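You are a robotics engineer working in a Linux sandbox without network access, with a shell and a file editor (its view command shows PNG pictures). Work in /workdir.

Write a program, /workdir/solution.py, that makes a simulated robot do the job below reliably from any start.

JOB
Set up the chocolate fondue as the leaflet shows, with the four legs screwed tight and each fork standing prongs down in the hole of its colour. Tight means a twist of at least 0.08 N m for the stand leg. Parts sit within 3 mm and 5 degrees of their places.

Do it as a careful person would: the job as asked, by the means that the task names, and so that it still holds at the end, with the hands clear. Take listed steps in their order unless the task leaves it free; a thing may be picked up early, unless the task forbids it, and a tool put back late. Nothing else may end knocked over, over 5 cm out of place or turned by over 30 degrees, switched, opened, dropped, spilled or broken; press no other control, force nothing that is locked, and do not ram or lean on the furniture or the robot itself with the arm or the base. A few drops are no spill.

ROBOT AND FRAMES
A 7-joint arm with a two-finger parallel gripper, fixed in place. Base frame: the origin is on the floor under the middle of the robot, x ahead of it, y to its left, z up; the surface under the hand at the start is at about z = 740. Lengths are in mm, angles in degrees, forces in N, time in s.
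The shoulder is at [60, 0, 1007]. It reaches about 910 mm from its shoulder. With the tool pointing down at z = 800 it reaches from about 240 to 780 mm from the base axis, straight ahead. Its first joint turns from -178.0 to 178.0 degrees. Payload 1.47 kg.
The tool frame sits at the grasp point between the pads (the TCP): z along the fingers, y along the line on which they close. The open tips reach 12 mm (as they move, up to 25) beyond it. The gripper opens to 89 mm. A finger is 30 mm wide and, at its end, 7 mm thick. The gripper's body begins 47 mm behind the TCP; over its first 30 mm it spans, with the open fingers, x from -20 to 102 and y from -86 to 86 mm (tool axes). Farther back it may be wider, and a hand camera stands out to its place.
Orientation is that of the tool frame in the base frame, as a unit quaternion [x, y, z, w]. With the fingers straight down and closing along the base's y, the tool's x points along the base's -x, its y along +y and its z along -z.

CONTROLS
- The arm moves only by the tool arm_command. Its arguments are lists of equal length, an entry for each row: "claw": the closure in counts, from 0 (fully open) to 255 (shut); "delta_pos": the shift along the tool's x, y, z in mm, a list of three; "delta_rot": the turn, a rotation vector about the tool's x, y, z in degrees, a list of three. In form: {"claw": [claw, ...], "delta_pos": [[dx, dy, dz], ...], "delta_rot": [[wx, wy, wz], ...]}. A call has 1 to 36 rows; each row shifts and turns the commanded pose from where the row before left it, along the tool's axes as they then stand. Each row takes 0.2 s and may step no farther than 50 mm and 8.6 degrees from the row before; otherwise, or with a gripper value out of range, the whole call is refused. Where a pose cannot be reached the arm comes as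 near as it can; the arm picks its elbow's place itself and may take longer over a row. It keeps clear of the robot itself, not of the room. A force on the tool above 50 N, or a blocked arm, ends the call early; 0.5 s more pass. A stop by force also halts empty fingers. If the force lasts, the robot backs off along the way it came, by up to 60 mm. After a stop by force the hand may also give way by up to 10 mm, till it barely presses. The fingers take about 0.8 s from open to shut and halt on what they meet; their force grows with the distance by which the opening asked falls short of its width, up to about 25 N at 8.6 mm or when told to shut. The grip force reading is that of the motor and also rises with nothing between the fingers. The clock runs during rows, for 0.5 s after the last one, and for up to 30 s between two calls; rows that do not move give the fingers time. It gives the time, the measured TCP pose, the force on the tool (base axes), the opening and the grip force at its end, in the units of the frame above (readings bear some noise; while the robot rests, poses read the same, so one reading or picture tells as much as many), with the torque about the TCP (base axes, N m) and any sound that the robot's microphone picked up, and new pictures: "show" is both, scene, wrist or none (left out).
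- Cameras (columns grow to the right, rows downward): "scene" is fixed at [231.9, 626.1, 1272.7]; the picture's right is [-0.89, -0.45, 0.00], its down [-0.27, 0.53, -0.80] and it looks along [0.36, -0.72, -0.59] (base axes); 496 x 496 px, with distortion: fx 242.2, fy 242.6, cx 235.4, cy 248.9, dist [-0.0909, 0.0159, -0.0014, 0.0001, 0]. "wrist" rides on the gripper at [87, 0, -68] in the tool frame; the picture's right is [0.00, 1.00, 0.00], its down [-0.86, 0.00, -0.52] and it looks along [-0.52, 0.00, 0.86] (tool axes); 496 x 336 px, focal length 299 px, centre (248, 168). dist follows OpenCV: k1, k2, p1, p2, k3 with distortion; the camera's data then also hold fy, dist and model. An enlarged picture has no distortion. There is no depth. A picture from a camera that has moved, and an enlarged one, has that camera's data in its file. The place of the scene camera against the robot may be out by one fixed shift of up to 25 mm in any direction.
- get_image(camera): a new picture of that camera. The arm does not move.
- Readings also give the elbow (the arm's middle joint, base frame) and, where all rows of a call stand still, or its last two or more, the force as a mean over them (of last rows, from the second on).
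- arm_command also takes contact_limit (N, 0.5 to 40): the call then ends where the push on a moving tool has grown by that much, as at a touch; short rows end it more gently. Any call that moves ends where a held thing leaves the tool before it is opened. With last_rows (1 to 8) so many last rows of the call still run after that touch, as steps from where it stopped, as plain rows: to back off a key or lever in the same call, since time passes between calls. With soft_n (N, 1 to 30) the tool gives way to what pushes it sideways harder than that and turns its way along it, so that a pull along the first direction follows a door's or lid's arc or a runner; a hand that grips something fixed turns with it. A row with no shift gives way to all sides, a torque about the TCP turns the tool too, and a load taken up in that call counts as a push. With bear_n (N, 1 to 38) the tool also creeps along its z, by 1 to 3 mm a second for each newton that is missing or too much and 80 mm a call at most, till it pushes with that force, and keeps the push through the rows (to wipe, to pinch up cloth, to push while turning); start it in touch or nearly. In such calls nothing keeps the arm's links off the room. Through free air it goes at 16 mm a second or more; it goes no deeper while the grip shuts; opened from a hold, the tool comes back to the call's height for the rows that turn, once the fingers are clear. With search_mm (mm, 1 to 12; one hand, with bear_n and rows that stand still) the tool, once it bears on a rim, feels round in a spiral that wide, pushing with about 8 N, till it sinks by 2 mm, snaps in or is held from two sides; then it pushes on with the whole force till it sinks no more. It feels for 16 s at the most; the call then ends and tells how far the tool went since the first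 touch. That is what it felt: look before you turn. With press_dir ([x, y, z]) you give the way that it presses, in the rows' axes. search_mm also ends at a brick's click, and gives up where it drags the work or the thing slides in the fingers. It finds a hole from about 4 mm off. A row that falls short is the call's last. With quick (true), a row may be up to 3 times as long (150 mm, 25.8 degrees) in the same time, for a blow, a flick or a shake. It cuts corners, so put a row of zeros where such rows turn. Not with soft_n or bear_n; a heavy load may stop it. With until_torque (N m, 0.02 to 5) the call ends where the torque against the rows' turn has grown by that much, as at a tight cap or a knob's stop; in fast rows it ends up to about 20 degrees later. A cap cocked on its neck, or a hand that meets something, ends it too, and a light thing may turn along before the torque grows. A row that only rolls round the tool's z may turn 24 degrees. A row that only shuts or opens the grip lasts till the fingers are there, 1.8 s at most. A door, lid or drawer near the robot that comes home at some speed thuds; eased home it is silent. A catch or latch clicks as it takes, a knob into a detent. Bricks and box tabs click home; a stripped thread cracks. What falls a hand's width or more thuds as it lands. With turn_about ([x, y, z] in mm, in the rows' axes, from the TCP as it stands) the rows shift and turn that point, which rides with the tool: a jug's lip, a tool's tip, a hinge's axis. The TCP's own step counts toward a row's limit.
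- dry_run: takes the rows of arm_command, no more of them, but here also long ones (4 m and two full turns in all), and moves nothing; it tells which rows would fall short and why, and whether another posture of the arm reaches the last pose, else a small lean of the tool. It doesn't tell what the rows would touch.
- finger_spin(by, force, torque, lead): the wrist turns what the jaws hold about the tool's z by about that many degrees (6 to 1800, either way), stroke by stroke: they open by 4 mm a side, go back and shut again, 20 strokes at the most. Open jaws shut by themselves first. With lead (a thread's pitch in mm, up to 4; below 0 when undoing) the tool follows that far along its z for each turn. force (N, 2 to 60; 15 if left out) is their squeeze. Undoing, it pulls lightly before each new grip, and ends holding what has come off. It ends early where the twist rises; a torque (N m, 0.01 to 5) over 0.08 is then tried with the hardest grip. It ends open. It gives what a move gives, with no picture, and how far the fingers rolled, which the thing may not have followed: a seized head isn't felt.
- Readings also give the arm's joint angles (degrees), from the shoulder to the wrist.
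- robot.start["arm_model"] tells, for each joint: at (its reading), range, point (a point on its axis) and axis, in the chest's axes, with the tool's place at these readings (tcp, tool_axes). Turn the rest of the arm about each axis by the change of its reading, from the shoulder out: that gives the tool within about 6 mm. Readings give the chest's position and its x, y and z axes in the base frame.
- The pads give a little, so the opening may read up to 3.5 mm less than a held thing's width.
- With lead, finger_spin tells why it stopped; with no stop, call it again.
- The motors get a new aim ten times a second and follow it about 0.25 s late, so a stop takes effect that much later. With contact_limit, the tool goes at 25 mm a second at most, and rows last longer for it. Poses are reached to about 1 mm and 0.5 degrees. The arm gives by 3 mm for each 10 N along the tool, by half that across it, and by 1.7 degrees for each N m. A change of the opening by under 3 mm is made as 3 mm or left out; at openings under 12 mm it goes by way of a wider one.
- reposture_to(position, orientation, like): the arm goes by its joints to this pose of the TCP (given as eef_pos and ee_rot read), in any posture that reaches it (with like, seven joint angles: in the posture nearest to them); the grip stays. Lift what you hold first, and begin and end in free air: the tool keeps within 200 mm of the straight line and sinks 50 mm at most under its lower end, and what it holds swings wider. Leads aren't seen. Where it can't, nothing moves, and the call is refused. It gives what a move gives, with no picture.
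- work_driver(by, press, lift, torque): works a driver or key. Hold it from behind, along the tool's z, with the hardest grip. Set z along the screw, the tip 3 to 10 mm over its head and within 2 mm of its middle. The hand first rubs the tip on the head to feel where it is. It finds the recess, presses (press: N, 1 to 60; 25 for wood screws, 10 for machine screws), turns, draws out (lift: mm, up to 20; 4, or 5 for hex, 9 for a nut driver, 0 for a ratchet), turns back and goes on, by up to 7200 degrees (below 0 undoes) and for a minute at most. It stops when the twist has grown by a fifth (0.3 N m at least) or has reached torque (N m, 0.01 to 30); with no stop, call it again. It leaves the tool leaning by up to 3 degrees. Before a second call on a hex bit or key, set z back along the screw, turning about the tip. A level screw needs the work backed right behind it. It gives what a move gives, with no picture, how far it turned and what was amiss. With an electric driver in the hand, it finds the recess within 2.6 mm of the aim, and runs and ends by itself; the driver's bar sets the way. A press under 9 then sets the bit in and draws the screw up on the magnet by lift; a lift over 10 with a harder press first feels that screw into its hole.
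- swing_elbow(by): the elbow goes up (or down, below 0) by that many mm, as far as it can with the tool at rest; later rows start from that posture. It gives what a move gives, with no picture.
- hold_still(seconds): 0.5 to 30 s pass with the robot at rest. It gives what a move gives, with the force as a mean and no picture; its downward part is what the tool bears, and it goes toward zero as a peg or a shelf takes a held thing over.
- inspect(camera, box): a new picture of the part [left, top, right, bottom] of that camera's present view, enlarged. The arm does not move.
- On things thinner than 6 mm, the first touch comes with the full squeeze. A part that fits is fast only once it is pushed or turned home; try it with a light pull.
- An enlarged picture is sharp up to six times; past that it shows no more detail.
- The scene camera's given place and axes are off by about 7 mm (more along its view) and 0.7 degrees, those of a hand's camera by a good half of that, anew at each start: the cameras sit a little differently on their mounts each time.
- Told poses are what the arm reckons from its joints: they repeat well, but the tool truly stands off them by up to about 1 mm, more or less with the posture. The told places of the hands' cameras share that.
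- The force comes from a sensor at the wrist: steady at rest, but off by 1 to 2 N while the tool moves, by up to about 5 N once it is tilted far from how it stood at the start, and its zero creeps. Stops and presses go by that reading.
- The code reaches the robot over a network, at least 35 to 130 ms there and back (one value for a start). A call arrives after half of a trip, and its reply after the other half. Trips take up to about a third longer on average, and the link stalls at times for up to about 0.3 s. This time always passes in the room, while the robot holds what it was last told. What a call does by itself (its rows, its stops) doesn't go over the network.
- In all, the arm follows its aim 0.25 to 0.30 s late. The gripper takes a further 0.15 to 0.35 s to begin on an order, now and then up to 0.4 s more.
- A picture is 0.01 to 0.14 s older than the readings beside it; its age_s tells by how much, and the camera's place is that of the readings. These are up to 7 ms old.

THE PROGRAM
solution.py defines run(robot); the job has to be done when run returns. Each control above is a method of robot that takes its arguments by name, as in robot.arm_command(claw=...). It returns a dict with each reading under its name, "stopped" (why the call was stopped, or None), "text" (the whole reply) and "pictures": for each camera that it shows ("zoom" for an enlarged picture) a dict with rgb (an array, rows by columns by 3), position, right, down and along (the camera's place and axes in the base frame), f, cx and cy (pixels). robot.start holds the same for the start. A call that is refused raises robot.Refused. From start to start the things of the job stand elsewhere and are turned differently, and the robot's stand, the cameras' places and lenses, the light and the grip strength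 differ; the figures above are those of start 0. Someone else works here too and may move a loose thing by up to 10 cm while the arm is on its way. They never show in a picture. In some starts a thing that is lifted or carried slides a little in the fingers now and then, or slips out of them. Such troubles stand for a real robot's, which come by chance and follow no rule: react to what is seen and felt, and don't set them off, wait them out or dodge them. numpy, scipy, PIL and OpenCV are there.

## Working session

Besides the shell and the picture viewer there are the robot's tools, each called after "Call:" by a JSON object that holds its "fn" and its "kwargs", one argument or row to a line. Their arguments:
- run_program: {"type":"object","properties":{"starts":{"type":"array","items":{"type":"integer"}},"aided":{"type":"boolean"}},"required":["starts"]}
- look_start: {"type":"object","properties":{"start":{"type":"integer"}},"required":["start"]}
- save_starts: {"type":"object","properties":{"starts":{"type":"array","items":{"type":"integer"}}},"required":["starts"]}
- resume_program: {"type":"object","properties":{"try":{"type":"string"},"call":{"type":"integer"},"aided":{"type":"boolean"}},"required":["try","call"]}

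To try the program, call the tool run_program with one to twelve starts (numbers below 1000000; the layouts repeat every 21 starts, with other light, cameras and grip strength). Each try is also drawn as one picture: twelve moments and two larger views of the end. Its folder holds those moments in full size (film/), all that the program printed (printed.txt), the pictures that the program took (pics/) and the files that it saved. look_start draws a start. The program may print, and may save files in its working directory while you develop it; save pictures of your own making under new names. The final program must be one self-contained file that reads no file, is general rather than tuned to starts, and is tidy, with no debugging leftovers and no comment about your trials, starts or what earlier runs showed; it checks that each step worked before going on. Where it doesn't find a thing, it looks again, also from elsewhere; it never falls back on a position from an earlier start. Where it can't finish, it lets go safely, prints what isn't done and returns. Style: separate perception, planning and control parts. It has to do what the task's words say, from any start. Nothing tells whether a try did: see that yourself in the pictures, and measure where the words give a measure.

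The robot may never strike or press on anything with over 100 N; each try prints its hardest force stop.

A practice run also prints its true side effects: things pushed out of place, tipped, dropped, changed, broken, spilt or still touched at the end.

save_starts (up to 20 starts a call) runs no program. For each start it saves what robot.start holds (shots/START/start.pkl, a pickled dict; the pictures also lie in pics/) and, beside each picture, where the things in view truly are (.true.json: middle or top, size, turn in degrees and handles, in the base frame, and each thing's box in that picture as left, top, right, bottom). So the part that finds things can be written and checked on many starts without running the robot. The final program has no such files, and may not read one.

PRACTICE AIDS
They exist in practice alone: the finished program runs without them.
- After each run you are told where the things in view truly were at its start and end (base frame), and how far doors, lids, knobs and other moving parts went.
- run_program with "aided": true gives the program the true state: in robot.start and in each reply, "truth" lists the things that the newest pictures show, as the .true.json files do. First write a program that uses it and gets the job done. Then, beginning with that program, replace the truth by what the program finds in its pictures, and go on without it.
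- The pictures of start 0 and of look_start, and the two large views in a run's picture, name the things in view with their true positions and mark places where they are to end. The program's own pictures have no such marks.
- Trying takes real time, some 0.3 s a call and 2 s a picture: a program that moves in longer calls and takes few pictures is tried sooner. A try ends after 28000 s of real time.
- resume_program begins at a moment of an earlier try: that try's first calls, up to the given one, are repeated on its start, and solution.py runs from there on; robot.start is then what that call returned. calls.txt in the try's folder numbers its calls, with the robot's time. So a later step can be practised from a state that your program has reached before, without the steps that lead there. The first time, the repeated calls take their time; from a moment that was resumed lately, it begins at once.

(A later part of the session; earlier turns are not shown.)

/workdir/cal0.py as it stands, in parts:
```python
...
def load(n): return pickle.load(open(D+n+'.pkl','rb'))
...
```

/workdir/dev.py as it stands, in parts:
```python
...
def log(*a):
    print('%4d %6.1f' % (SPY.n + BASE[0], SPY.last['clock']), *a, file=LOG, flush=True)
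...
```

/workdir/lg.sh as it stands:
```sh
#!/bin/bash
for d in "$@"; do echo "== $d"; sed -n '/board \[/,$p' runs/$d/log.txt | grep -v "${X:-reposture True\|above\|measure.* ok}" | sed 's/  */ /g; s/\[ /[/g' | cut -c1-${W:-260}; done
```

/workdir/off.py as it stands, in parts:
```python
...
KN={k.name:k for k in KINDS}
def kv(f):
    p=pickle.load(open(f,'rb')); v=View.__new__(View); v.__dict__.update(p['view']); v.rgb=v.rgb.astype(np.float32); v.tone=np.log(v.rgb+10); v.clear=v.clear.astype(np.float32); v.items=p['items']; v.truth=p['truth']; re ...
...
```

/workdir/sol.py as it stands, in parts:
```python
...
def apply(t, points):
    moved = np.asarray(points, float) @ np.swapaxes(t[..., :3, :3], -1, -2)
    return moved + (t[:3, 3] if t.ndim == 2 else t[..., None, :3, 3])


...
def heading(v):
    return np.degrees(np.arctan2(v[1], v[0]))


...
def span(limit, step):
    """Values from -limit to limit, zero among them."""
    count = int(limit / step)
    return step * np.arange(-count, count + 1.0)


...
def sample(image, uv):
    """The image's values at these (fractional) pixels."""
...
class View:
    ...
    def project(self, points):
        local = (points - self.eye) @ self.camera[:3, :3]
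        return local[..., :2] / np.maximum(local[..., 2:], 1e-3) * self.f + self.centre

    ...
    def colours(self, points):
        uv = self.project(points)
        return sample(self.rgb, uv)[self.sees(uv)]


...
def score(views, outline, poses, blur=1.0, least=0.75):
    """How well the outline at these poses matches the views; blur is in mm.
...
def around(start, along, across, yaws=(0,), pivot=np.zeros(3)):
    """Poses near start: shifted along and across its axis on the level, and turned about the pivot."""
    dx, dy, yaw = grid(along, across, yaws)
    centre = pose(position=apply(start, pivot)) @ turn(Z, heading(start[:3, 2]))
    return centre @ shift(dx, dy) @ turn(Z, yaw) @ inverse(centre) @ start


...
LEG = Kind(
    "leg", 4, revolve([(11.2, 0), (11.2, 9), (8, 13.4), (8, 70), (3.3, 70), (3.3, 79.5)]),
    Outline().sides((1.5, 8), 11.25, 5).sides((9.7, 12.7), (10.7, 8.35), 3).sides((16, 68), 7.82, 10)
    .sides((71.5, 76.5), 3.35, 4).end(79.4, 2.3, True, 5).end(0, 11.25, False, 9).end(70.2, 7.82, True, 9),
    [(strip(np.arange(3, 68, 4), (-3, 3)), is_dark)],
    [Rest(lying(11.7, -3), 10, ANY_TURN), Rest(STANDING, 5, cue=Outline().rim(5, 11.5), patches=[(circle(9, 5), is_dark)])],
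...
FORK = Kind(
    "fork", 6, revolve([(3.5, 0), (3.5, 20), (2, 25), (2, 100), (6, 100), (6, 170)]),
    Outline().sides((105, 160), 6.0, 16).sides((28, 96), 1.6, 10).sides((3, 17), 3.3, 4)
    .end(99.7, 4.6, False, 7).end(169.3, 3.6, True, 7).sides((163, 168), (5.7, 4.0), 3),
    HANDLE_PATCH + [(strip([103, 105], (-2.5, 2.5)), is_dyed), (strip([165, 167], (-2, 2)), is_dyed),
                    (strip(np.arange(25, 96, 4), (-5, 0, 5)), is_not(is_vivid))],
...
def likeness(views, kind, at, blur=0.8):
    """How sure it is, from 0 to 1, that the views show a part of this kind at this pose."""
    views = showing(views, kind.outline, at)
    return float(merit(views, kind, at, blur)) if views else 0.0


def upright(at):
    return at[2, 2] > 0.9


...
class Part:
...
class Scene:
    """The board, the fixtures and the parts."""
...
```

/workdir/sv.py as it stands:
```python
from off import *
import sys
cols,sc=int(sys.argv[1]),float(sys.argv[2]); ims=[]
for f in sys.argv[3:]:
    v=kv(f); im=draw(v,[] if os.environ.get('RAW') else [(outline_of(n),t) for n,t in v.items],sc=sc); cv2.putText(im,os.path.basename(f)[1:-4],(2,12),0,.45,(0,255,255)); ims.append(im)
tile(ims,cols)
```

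```bash
cd /workdir && W=200 ./lg.sh 017_start2 017_start3 | grep -v "finger_spin\|spun\|track\|gripped" | head -100; grep -v "reposture True" runs/017_start0/log.txt | head -24 | cut -c1-170
```

```text
== 017_start2
 65 132.1 board [653.4 30.1 739.9 0. 0. -1. ] mount [0.3 2.8 -5.5 -0.2 -0.4 0.2] []
 66 133.2 STATE ==== back left leg
 73 136.9 plan leg c86 w16 h60 ln10 sk0 cam+1 tilt80 table [-34. 43. 2. 75. 3. 76. -9.] cpu 43
 77 146.4 measure leg NO 0.22 [532.2 -279.7 749.6] moved [0. 0. 0.] 0.0 v010
 77 146.4 TROUBLE the leg is not where it was | ['fill', 'install', 'approach'] [566.3 -305.8 838. ] w28.2
 88 170.2 SEARCHED leg [532.2 -279.7 749.6] lacks 0
 95 173.4 plan leg c86 w16 h60 ln10 sk0 cam+1 tilt80 table [-34. 42. 2. 75. 3. 76. -9.] cpu 51
 114 205.3 in_hand w16.0 [-0.6 0.3 0.1] [0.1 0. 0.4] 0.41 0.48 v021 
 121 215.2 lowered -1.2 touch [-63. 60. 17. 80. 47. 95. -140.]
 126 225.2 plan leg c3 w16 h46 ln90 sk0 cam+0 tilt0 END [-24. 14. 0. 114. -0. 52. -0.] cpu 52
 145 250.3 in_hand w16.0 [0. -0. 0.2] [-0.4 -0. 0. ] 0.53 0.56 v025 
 156 263.3 lowered -2.1 touch [-8. 42. 20. 81. -16. 60. 1.]
 168 381.9 on_seat leg [0.7 0.7 0.4] [0. -0.1 -0. ] 0.57 ['v028', 'v029'] 
 169 383.3 STATE ==== back right leg
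 175 388.2 plan leg c40 w16 h46 ln30 sk0 cam+1 tilt60 table [-62. 53. 4. 62. 23. 86. 47.] cpu 59
 194 423.5 in_hand w16.0 [-0.5 -0.1 0.3] [-0. -0. -0.] 0.62 0.65 v036 
 197 428.9 lowered 0.2 touch [18. 20. -29. 139. -124. 38. 165.]
 204 441.5 plan leg c0 w16 h46 ln90 sk0 cam+0 tilt0 END [-25. 15. 1. 113. -0. 52. -0.] cpu 60
 221 463.7 in_hand w16.0 [0. -0.1 -0. ] [0.2 -0. 0. ] 0.57 0.58 v040 
 230 474.3 lowered -1.8 touch [-1. 39. -0. 83. -0. 58. -0.]
 243 591.6 on_seat leg [0.5 0.4 1.6] [-0.1 0.2 0. ] 0.59 ['v043', 'v044'] 
 244 593.0 STATE ==== front left leg
 249 597.6 plan leg c79 w16 h54 ln10 sk0 cam+1 tilt80 table [-43. 56. 3. 52. 6. 84. 10.] cpu 65
 255 610.8 measure leg NO 0.08 [550.5 -373.5 749.6] moved [0. 0. 0.] 0.0 v048
 255 610.8 TROUBLE the leg is not where it was | ['fill', 'install', 'approach'] [563.6 -405.8 838.8] w28.2
 266 634.9 SEARCHED leg [550.5 -373.5 749.6] lacks 0
 272 638.0 plan leg c79 w16 h54 ln10 sk0 cam+1 tilt80 table [-43. 56. 3. 52. 6. 84. 9.] cpu 73
 276 647.2 measure leg NO 0.08 [550.5 -373.6 749.6] moved [0. 0. 0.] 0.0 v056
 276 647.2 TROUBLE the leg is not where it was | ['fill', 'install', 'approach'] [564.6 -406.6 837.5] w27.5
 287 671.7 SEARCHED leg [550.5 -373.6 749.6] lacks 0
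 287 671.7 END {'front left leg': 'the leg is not where it was'} 17 cpu 78
== 017_start3
 63 125.9 board [632.1 186.2 739.7 0. 0. -1.3] mount [-2.9 0.6 -2.8 0. -0.3 -0.6] []
 64 126.9 STATE ==== back left leg
 71 131.2 plan leg c81 w16 h54 ln10 sk0 cam+1 tilt80 table [-2. 29. -1. 98. -9. 63. -37.] cpu 43
 89 164.0 in_hand w16.1 [-0.2 -0. 1.6] [-0. -2. -0.1] 0.33 0.42 v012 
 97 174.4 lowered -0.4 touch [-38. 34. 13. 134. 126. 68. -174.]
 102 183.3 plan leg c2 w16 h46 ln90 sk0 cam+0 tilt0 END [-6. 22. -0. 103. 0. 55. 0.] cpu 44
 121 208.9 in_hand w15.7 [0. 0. -0.2] [0.2 0. 0. ] 0.54 0.56 v016 
 130 219.6 lowered -1.5 touch [4. 46. 25. 75. -20. 63. 17.]
 149 349.0 on_seat leg [0.7 0.6 0.1] [-0.1 -0.3 -0. ] 0.60 ['v019', 'v020'] 
 150 350.4 STATE ==== back right leg
 156 354.7 plan leg c59 w16 h62 ln10 sk0 cam+1 tilt80 table [-12. 36. -4. 87. -1. 70. -15.] cpu 48
 175 385.4 in_hand w16.1 [-2.2 -0.5 1.9] [0. 0.3 0.2] 0.29 0.42 v027 
 181 393.9 lowered -2.6 touch [-45. 49. -3. 97. 61. 98. -152.]
 186 403.4 plan leg c2 w16 h46 ln90 sk0 cam+0 tilt0 END [-18. 8. -0. 122. 0. 50. 15.] cpu 49
 205 428.1 in_hand w16.1 [0. -0. 0.1] [0.3 -0. -0. ] 0.53 0.54 v031 
 215 439.6 lowered -2.1 touch [3. 39. 14. 84. -10. 58. 20.]
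 230 560.2 on_seat leg [0.1 0.6 0.5] [0. 0. -0.] 0.62 ['v034', 'v035'] 
 231 561.7 STATE ==== front left leg
 237 566.4 plan leg c42 w16 h49 ln20 sk0 cam+1 tilt70 table [-30. 52. 3. 59. 4. 90. 15.] cpu 55
 256 597.4 in_hand w16.1 [-2.1 -0.2 0.8] [-0.1 5.5 -0.2] 0.08 0.65 v042 
 264 607.7 lowered -1.4 touch [80. 87. -77. 148. -27. -29. 119.]
 271 621.6 plan leg c2 w16 h46 ln90 sk0 cam+0 tilt0 END [-12. 15. -1. 113. 0. 52. 0.] cpu 56
 288 644.5 in_hand w16.1 [-0. -0.4 -0.2] [0.3 -0. -0. ] 0.45 0.51 v046 
 299 657.1 lowered -1.2 touch [11. 30. 14. 100. -9. 52. 0.]
 310 764.4 on_seat leg [0.5 0.7 0.6] [-0. -0. -0.] 0.61 ['v049', 'v050'] 
 311 765.9 STATE ==== front right leg
 315 770.7 plan leg c32 w16 h60 ln-20 sk0 cam-1 tilt17 table [-21. 47. 1. 74. -15. 46. -138.] cpu 60
 319 782.3 measure leg NO 0.15 [731.7 -273. 749.6] moved [0. 0. 0.] 0.0 v053
 319 782.3 TROUBLE the leg is not where it was | ['fill', 'install', 'approach'] [727.7 -267. 837.3] w28.0
 330 809.0 SEARCHED leg [731.7 -273. 749.6] lacks 0
 335 812.3 plan leg c32 w16 h60 ln-20 sk0 cam-1 tilt17 table [-21. 47. 2. 74. -15. 46. -138.] cpu 68
 339 824.5 measure leg NO 0.14 [731.4 -273. 749.6] moved [0. 0. 0.] 0.0 v060
 339 824.5 TROUBLE the leg is not where it was | ['fill', 'install', 'approach'] [727.8 -268. 837.4] w28.0
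 350 851.2 SEARCHED leg [731.4 -273. 749.6] lacks 0
 350 851.2 END {'front right leg': 'the leg is not where it was'} 16 cpu 72
  54  110.2 measure leg ok 0.65 [ 558.7 -481.3  749.6] moved [ 0.3 -0.4  0. ] 0.1 v001
  57  113.7 measure leg ok 0.42 [ 586.2 -349.   749.6] moved [ 4.7 -0.9  0. ] -2.6 v002
  60  121.4 measure leg NO 0.02 [696.2 379.3 749.6] moved [0. 0. 0.] 0.0 v003
  63  127.0 measure leg ok 0.56 [788.4 -68.9 749.6] moved [-1.  -0.5  0. ] 1.3 v004
  66  132.9 measure leg NO 0.02 [697.  412.3 749.6] moved [0. 0. 0.] 0.0 v005
  69  136.1 measure leg NO -0.03 [747.1 380.4 779.8] moved [0. 0. 0.] 0.0 v006
  72  139.3 measure leg NO 0.08 [664.9 394.5 749.6] moved [0. 0. 0.] 0.0 v007
  72  139.3 board [635.1 -20.5 740.    0.    0.   -0. ] mount [-1.9  0.6  4.1  0.4  0.  -0.2] [('leg', 1)]
  73  140.3 STATE ==== back left leg
  76  147.4 above [ 596.3 -281.9 1142.6] v008
  77  147.4 measure leg ok 0.58 [ 558.7 -481.2  749.6] moved [-0.2  0.1  0. ] -0.3 v009
  78  147.4 measure leg ok 0.33 [ 585.1 -348.8  749.6] moved [-2.   0.2  0. ] 1.3 v010
  79  147.4 measure leg ok 0.41 [789.  -68.4 749.6] moved [0.4 0.3 0. ] 0.5 v011
  79  147.4 plan leg c55 w16 h62 ln10 sk0 cam+1 tilt80 table [-41.  52.   0.  61.  11.  75.  52.] cpu 41
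  83  157.9 measure leg ok 0.60 [ 584.3 -349.4  749.6] moved [-4.3 -0.3  0. ] 3.4 v012
  95  172.0 gripped w16.0 [-0.6  0.1  0.1] [-0.  -0.  -0.1] 0.32 v013
  98  179.2 in_hand w16.0 [-1.6 -0.9  0.3] [0.  0.  0.1] 0.20 0.27 v014 
 108  191.5 lowered -2.0 touch [ 14.  60. -43. 101. -32.  77. 135.]
 115  204.4 measure leg ok 0.53 [ 368.  -368.9  779.8] moved [-0.2  0.   0. ] 0.0 v015
 115  204.4 plan leg c2 w16 h46 ln90 sk0 cam+0 tilt0 END [-51.   8.   0. 122.  -0.  50.  -0.] cpu 43
 119  209.4 measure leg ok 0.54 [ 367.8 -369.1  779.8] moved [-0.2 -0.2  0. ] 0.0 v016
 127  219.7 gripped w16.0 [-0.2  0.1  0. ] [0. 0. 0.] 0.54 v017
 130  226.3 in_hand w16.0 [-0.   0.5 -0.4] [ 0.1 -0.  -0. ] 0.40 0.52 v018 
 131  226.3 track [-0.4  0.2] 0.01 s0.60 n280 v019
```

View /workdir/runs/017_start0/film.png

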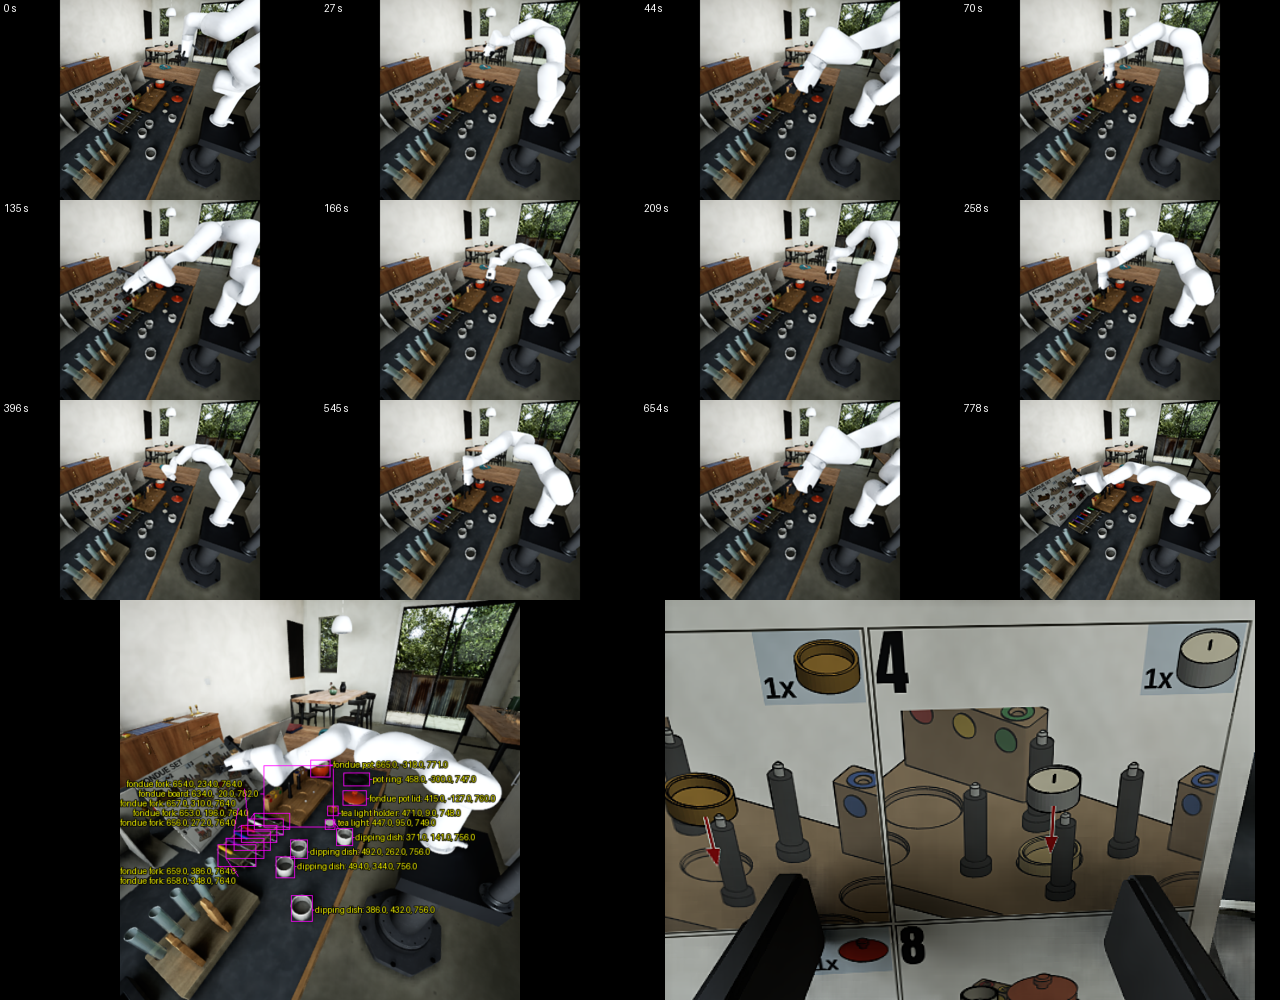

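```bash
cd /workdir && python3 sv.py 3 1 runs/017_start0/v041* runs/017_start0/v059* runs/017_start2/v010* runs/017_start2/v048* runs/017_start3/v053* runs/017_start0/v010*
```

```text
(no output)
```

View /workdir/v/a.png

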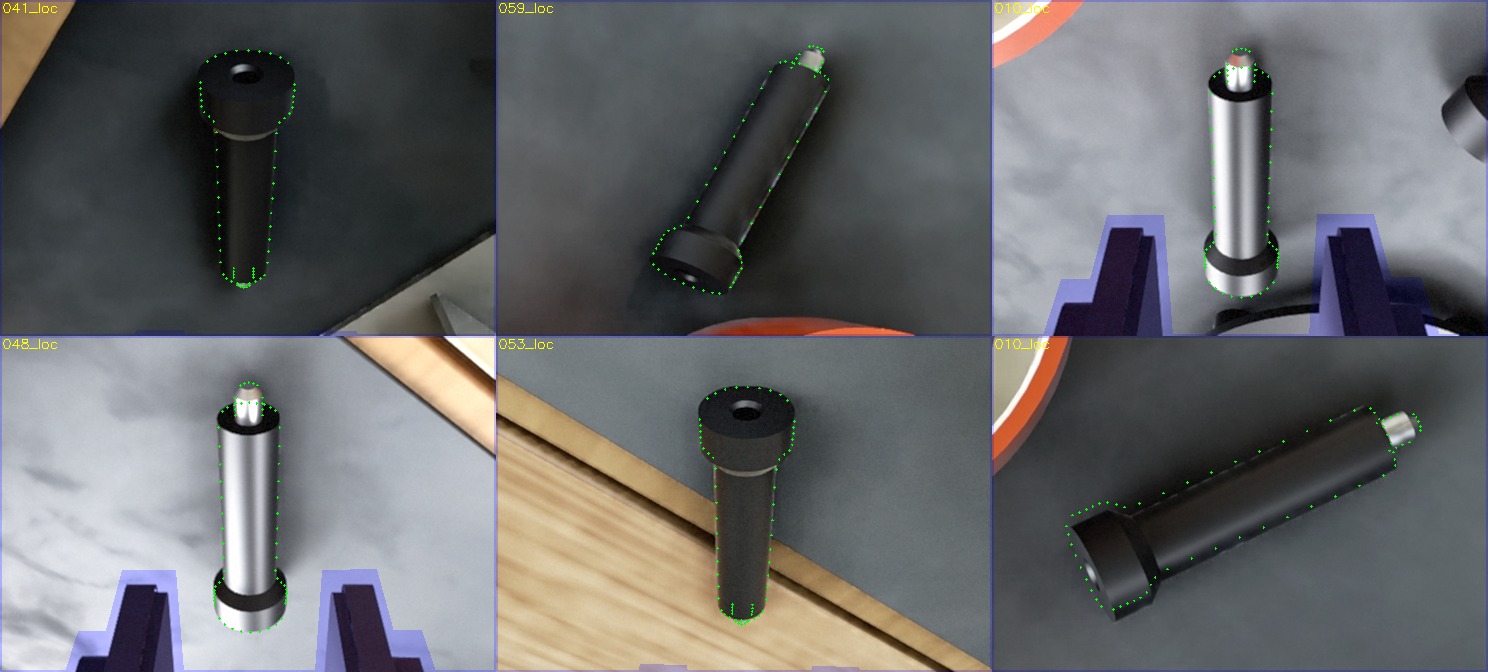

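```bash
cd /workdir && cat > t22.py <<'EOF'
from off import *
import sys
for d in sys.argv[1:]:
    out=[]
    for f in sorted(glob.glob(f'runs/{d}/v*_loc.pkl')):
        v=kv(f); n,at=v.items[0]; k=KN[n]
        if n not in os.environ.get('K','leg').split(','): continue
        out.append('%s%s %.2f/%.2f'%(os.path.basename(f)[1:4],'u' if upright(at) else '',likeness([v],k,at),score([v],k.outline,at,.8)))
    print(d,' | '.join(out))
EOF
python3 t22.py 017_start0 017_start2 017_start3; python3 sv.py 4 0.7 runs/017_start0/v003* runs/017_start0/v006* runs/017_start0/v007* runs/017_start0/v052* runs/017_start0/v037* runs/017_start0/v057* runs/017_start0/v065* runs/017_start0/v066*
```

```text
017_start0 001 0.65/0.65 | 002 0.42/0.42 | 003 0.02/0.05 | 004 0.56/0.56 | 005 0.02/0.06 | 006u -0.03/-0.12 | 007 0.08/0.24 | 009 0.58/0.58 | 010 0.33/0.35 | 011 0.41/0.41 | 012 0.60/0.62 | 015u 0.53/0.58 | 016u 0.54/0.59 | 024 0.56/0.56 | 025 0.52/0.52 | 028u 0.59/0.60 | 029u 0.55/0.60 | 039 0.52/0.52 | 041 0.12/0.34 | 052 0.16/0.18 | 053 0.07/0.24 | 054 0.50/0.50 | 055 0.43/0.43 | 058 0.47/0.47 | 059 0.24/0.30 | 061 0.40/0.40 | 062 0.09/0.24 | 065u -0.01/-0.04 | 066 0.00/0.01 | 067 -0.04/-0.06
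017_start2 001 0.75/0.75 | 002 0.61/0.61 | 003 0.60/0.68 | 004 0.50/0.60 | 006 0.49/0.63 | 007 0.64/0.65 | 008 0.29/0.49 | 009 0.30/0.51 | 010 0.22/0.51 | 013 0.61/0.61 | 015 0.49/0.63 | 016 0.28/0.35 | 017 0.30/0.51 | 018 0.65/0.66 | 019 0.29/0.56 | 022u 0.50/0.50 | 023u 0.47/0.47 | 032 0.67/0.70 | 033 0.40/0.58 | 034 0.40/0.54 | 037u 0.57/0.57 | 038u 0.51/0.55 | 046 0.65/0.65 | 047 0.44/0.55 | 048 0.08/0.43 | 051 0.76/0.76 | 054 0.43/0.54 | 055 0.67/0.67 | 056 0.08/0.43 | 059 0.75/0.75
017_start3 001 0.63/0.63 | 002 0.60/0.60 | 003 0.74/0.74 | 004 0.65/0.65 | 006 0.65/0.65 | 007 0.63/0.71 | 008 0.55/0.72 | 009 0.31/0.37 | 010 0.55/0.55 | 013u 0.56/0.56 | 014u 0.51/0.55 | 023 0.59/0.72 | 024 0.40/0.41 | 025 0.58/0.58 | 028u 0.53/0.58 | 029u 0.51/0.55 | 038 0.68/0.68 | 039 0.31/0.40 | 040 0.39/0.57 | 043u 0.61/0.61 | 044u 0.56/0.61 | 052 0.51/0.67 | 053 0.15/0.47 | 056 0.67/0.67 | 059 0.53/0.68 | 060 0.14/0.47 | 063 0.65/0.65
```

View /workdir/v/a.png

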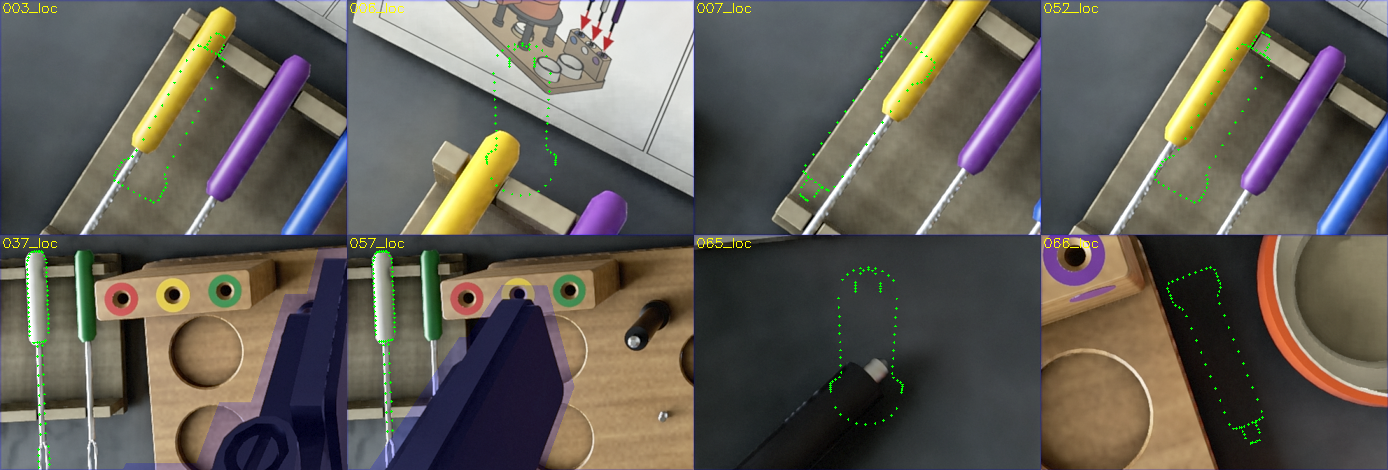

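```bash
cd /workdir && cat > t23.py <<'EOF'
from off import *
import sys
def load_scene(f):
    d=pickle.load(open(f,'rb')); S=Scene.__new__(Scene); S.__dict__.update(d['scene']); parts=[]
    for q in S.parts:
        p=Part.__new__(Part); p.__dict__.update(q); p.kind=KN[q['kind']]; parts.append(p)
    S.parts=parts; return S
if __name__=='__main__':
  for f in sys.argv[1:]:
    S=load_scene(f)
    for p in S.parts:
        if p.kind in (FORK,LEG): print(p.kind.name,p.middle,'%.0f'%heading(p.at[:3,2]),p.colour,p.placed)
EOF
python3 t23.py runs/017_start0/s73.state; ls runs/017_start0/pics | head -40 | tr '\n' ' '; cat t18.py; cat t5.py
```

```text
fork [657.59 273.16 764.  ] -2 [158.07  43.33  42.25] False
fork [658.09 310.58 764.  ] -2 [ 45.23  80.41 180.21] False
fork [656.07 234.44 764.  ] -2 [234.63 237.02 235.35] False
fork [662.55 322.26 744.26] -3 [ 28.8   48.88 117.16] False
fork [660.91 348.88 744.26] -2 [ 90.98  49.29 133.63] False
fork [653.56 196.4  764.  ] -2 [ 56.06 148.4   79.69] False
leg [ 558.7  -481.33  749.62] 75 [58.16 60.88 62.98] False
leg [ 586.24 -348.98  749.62] -96 [22.24 22.07 23.26] False
leg [788.45 -68.9  749.62] -51 [6.4  6.35 6.09] False
000_scene.json 000_scene.png 000_wrist.json 000_wrist.png 006_wrist.json 006_wrist.png 009_wrist.json 009_wrist.png 013_wrist.json 013_wrist.png 014_zoom.json 014_zoom.png 015_zoom.json 015_zoom.png 019_wrist.json 019_wrist.png 020_zoom.json 020_zoom.png 021_zoom.json 021_zoom.png 025_wrist.json 025_wrist.png 028_wrist.json 028_wrist.png 032_wrist.json 032_wrist.png 036_wrist.json 036_wrist.png 039_wrist.json 039_wrist.png 043_wrist.json 043_wrist.png 047_wrist.json 047_wrist.png 050_wrist.json 050_wrist.png 055_zoom.json 055_zoom.png 059_zoom.json 059_zoom.png from off import *
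import sys
cal=pickle.load(open('cal.pkl','rb'))
for i in map(int,sys.argv[1:]):
    d=DS[i]; m,B=cal[d]; B=B.copy(); B[2,3]=TABLE; V=[loadv(f,m) for f in sorted(glob.glob(d+'/s?.pkl'))]; S=Scene(B); t0=time.time()
    for f in FIXTURES: S.add_boxes(find_fixture(V,f,B),f.boxes)
    line=''
    for k in KINDS:
        r=find_parts(V,k,S,S.parts,0.15)[:k.count+3]; line+=' %s:'%k.name[-3:]+','.join('%d'%(100*s) for s,p in r)
        for s,p in r[:k.count]:
            if s>.3: S.add(p)
    print(i,line,'%.0fs'%(time.time()-t0),flush=True)
from off import *
import sys
cal=pickle.load(open('cal.pkl','rb'))
names={'pot':'fondue pot','lid':'fondue pot lid','ring':'pot ring','dish':'dipping dish','tea light holder':'tea light holder','tea light':'tea light','fork':'fondue fork','leg':'stand leg'}
res={}
for d in DS[int(sys.argv[1]):int(sys.argv[2])]:
    m,B=cal[d]; V=[loadv(f,m) for f in sorted(glob.glob(d+'/s?.pkl'))]; T=truth(d); t0=time.time(); line=d[-2:]
    res[d]={}; S=Scene(B)
    for f in FIXTURES:
        a=find_fixture(V,f,B); S.add_boxes(a,f.boxes); line+=' %d,%d'%tuple((inverse(B)@a)[:2,3])
    t1=time.time()
    for k in KINDS:
        c=find_parts(V,k,S,S.parts,0.12)
        S.parts+=[p for p in c[:k.count] if p.sureness>.35]
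        if k is FORK:
            for p in c[:6]: S.add_rack(p)
        res[d][k.name]=[(p.sureness,p.at) for p in c]
        tt=[np.array(t['centre'][:2]) for t in T if t['name']==names[k.name]]
        tag=lambda p:'' if k is LEG or min([np.linalg.norm(p.middle[:2]-t) for t in tt]+[99])<5 else 'x'
        line+=' |'+k.name[-3:]+' '+' '.join('%d%s'%(100*p.sureness,tag(p)) for p in c[:k.count+1])
    print(line,'%.0f+%.0fs'%(t1-t0,time.time()-t1),flush=True)
pickle.dump(res,open(f'found{sys.argv[1]}.pkl','wb'))
```

```bash
cd /workdir && cat runs/017_start0/pics/025_wrist.json | head -30 | tr -d '\n ' ; echo; cat > t24.py <<'EOF'
from off import *
import sys
for f in sys.argv[1:]:
    v=kv(f); n,at=v.items[0]; k=KN[n]
    print(f,score([v],k.outline,at,.8),[ (np.median(v.colours(apply(at,p)),0).round(),t(v.colours(apply(at,p))).mean().round(2)) for p,t in k.patches])
    if k.bright:
        light,dark=(sample(v.tone,v.project(apply(at,p))) for p in k.bright); print(light.mean(0),dark.mean(0))
EOF
python3 t24.py runs/017_start0/v037* runs/017_start0/v057*; ls -d runs/01[3-7]*
```

```text
{"position":[672.5,-395.5,1139.4],"right":[-0.5422,-0.8403,-0.0029],"down":[-0.8403,0.5422,0.0066],"along":[-0.004,0.0061,-1.0],"f":298.6,"cx":248.0,"cy":168.0,"age_s":0.029}
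runs/017_start0/v037_loc.pkl 0.40877672404805326 [(array([140., 144., 131.], dtype=float32), np.float64(0.5)), (array([151., 153., 143.], dtype=float32), np.float64(0.5)), (array([137., 138., 126.], dtype=float32), np.float64(0.25)), (array([85., 82., 73.], dtype=float32), np.float64(1.0))]
[5.03 5.05 4.95] [4.18 4.13 3.9 ]
runs/017_start0/v057_loc.pkl 0.4650978674037647 [(array([138., 140., 129.], dtype=float32), np.float64(0.5)), (array([142., 145., 136.], dtype=float32), np.float64(0.5)), (array([136., 136., 125.], dtype=float32), np.float64(0.5)), (array([75., 72., 66.], dtype=float32), np.float64(1.0))]
[4.98 5.   4.91] [4.06 4.01 3.78]
runs/013_start1
runs/013_start10
runs/013_start2
runs/013_start4
runs/014_start0
runs/014_start1
runs/014_start10
runs/014_start2
runs/014_start3
runs/014_start4
runs/014_start5
runs/014_start6
runs/015_start1
runs/015_start10
runs/015_start2
runs/016_start2
runs/017_start0
runs/017_start2
runs/017_start3
```

```bash
cd /workdir && cat > t25.py <<'EOF'
from off import *
import sol
false={'017_start0':[3,5,6,7,52,53,65,66,67]}
V=[]
for d in ['017_start0','017_start2','017_start3','014_start0','014_start10','015_start10']:
    for f in sorted(glob.glob(f'runs/{d}/v*_loc.pkl')):
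        v=kv(f); n,at=v.items[0]
        if n=='leg' and not upright(at): V.append((d,int(os.path.basename(f)[1:4]),v,at))
def mk(fl,pw,off):
    def ef(tone,blur):
        if off!=10: tone=np.log(np.exp(tone)-10+off)
        detail = cv2.GaussianBlur(tone, (0, 0), blur) - cv2.GaussianBlur(tone, (0, 0), 2.5 * blur)
        gx = cv2.Sobel(detail, cv2.CV_32F, 1, 0) * blur / 8
        gy = cv2.Sobel(detail, cv2.CV_32F, 0, 1) * blur / 8
        xx, yy, xy = (gx * gx).mean(2), (gy * gy).mean(2), (gx * gy).mean(2)
        nearby = cv2.dilate(xx + yy, np.ones((2 * round(1.5 * blur) + 1,) * 2))
        return np.dstack([xx - yy, 2 * xy]) / (0.7 * (xx + yy) + 0.3 * nearby + (fl/blur**pw) ** 2)[..., None]
    return ef
for fl,pw,off,bl in [(.02,0,10,.8),(.02,.5,10,.8),(.02,1,10,.8),(.02,1,10,.5),(.015,1,10,.5),(.02,.7,10,.6)]:
    sol.edge_field=mk(fl,pw,off); T=[];F=[];O=[]
    for d,i,v,at in V:
        v.fields={}
        P=around(at,span(6,1),span(3,.5),span(3,1),40*Z); s=score([v],LEG.outline,P,bl).max()
        (F if i in false.get(d,[]) else T).append(s)
        if i not in false.get(d,[]):
            P=around(at,span(6,1),span(3,.5)+28,span(3,1)+25,40*Z); O.append(score([v],LEG.outline,P,bl).max())
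    print(fl,pw,off,bl,'T',np.sort(T)[:7],np.median(T).round(2),'F',np.sort(F)[-3:],'O',np.sort(O)[-4:],np.median(O).round(2))
EOF
python3 t25.py
```

```text
0.02 0 10 0.8 T [0.37 0.41 0.42 0.43 0.43 0.43 0.47] 0.58 F [0.26 0.29 0.3 ] O [0.12 0.12 0.12 0.15] 0.07
0.02 0.5 10 0.8 T [0.39 0.43 0.43 0.44 0.44 0.46 0.47] 0.59 F [0.27 0.29 0.3 ] O [0.13 0.13 0.14 0.16] 0.08
0.02 1 10 0.8 T [0.4  0.44 0.44 0.44 0.44 0.47 0.47] 0.59 F [0.27 0.3  0.31] O [0.15 0.15 0.16 0.16] 0.1
0.02 1 10 0.5 T [0.44 0.46 0.47 0.47 0.48 0.48 0.49] 0.58 F [0.24 0.29 0.3 ] O [0.12 0.12 0.16 0.16] 0.07
0.015 1 10 0.5 T [0.45 0.47 0.47 0.47 0.48 0.49 0.49] 0.59 F [0.25 0.29 0.31] O [0.13 0.13 0.17 0.18] 0.09
0.02 0.7 10 0.6 T [0.43 0.47 0.47 0.47 0.47 0.47 0.48] 0.6 F [0.25 0.28 0.3 ] O [0.11 0.12 0.14 0.16] 0.07
```

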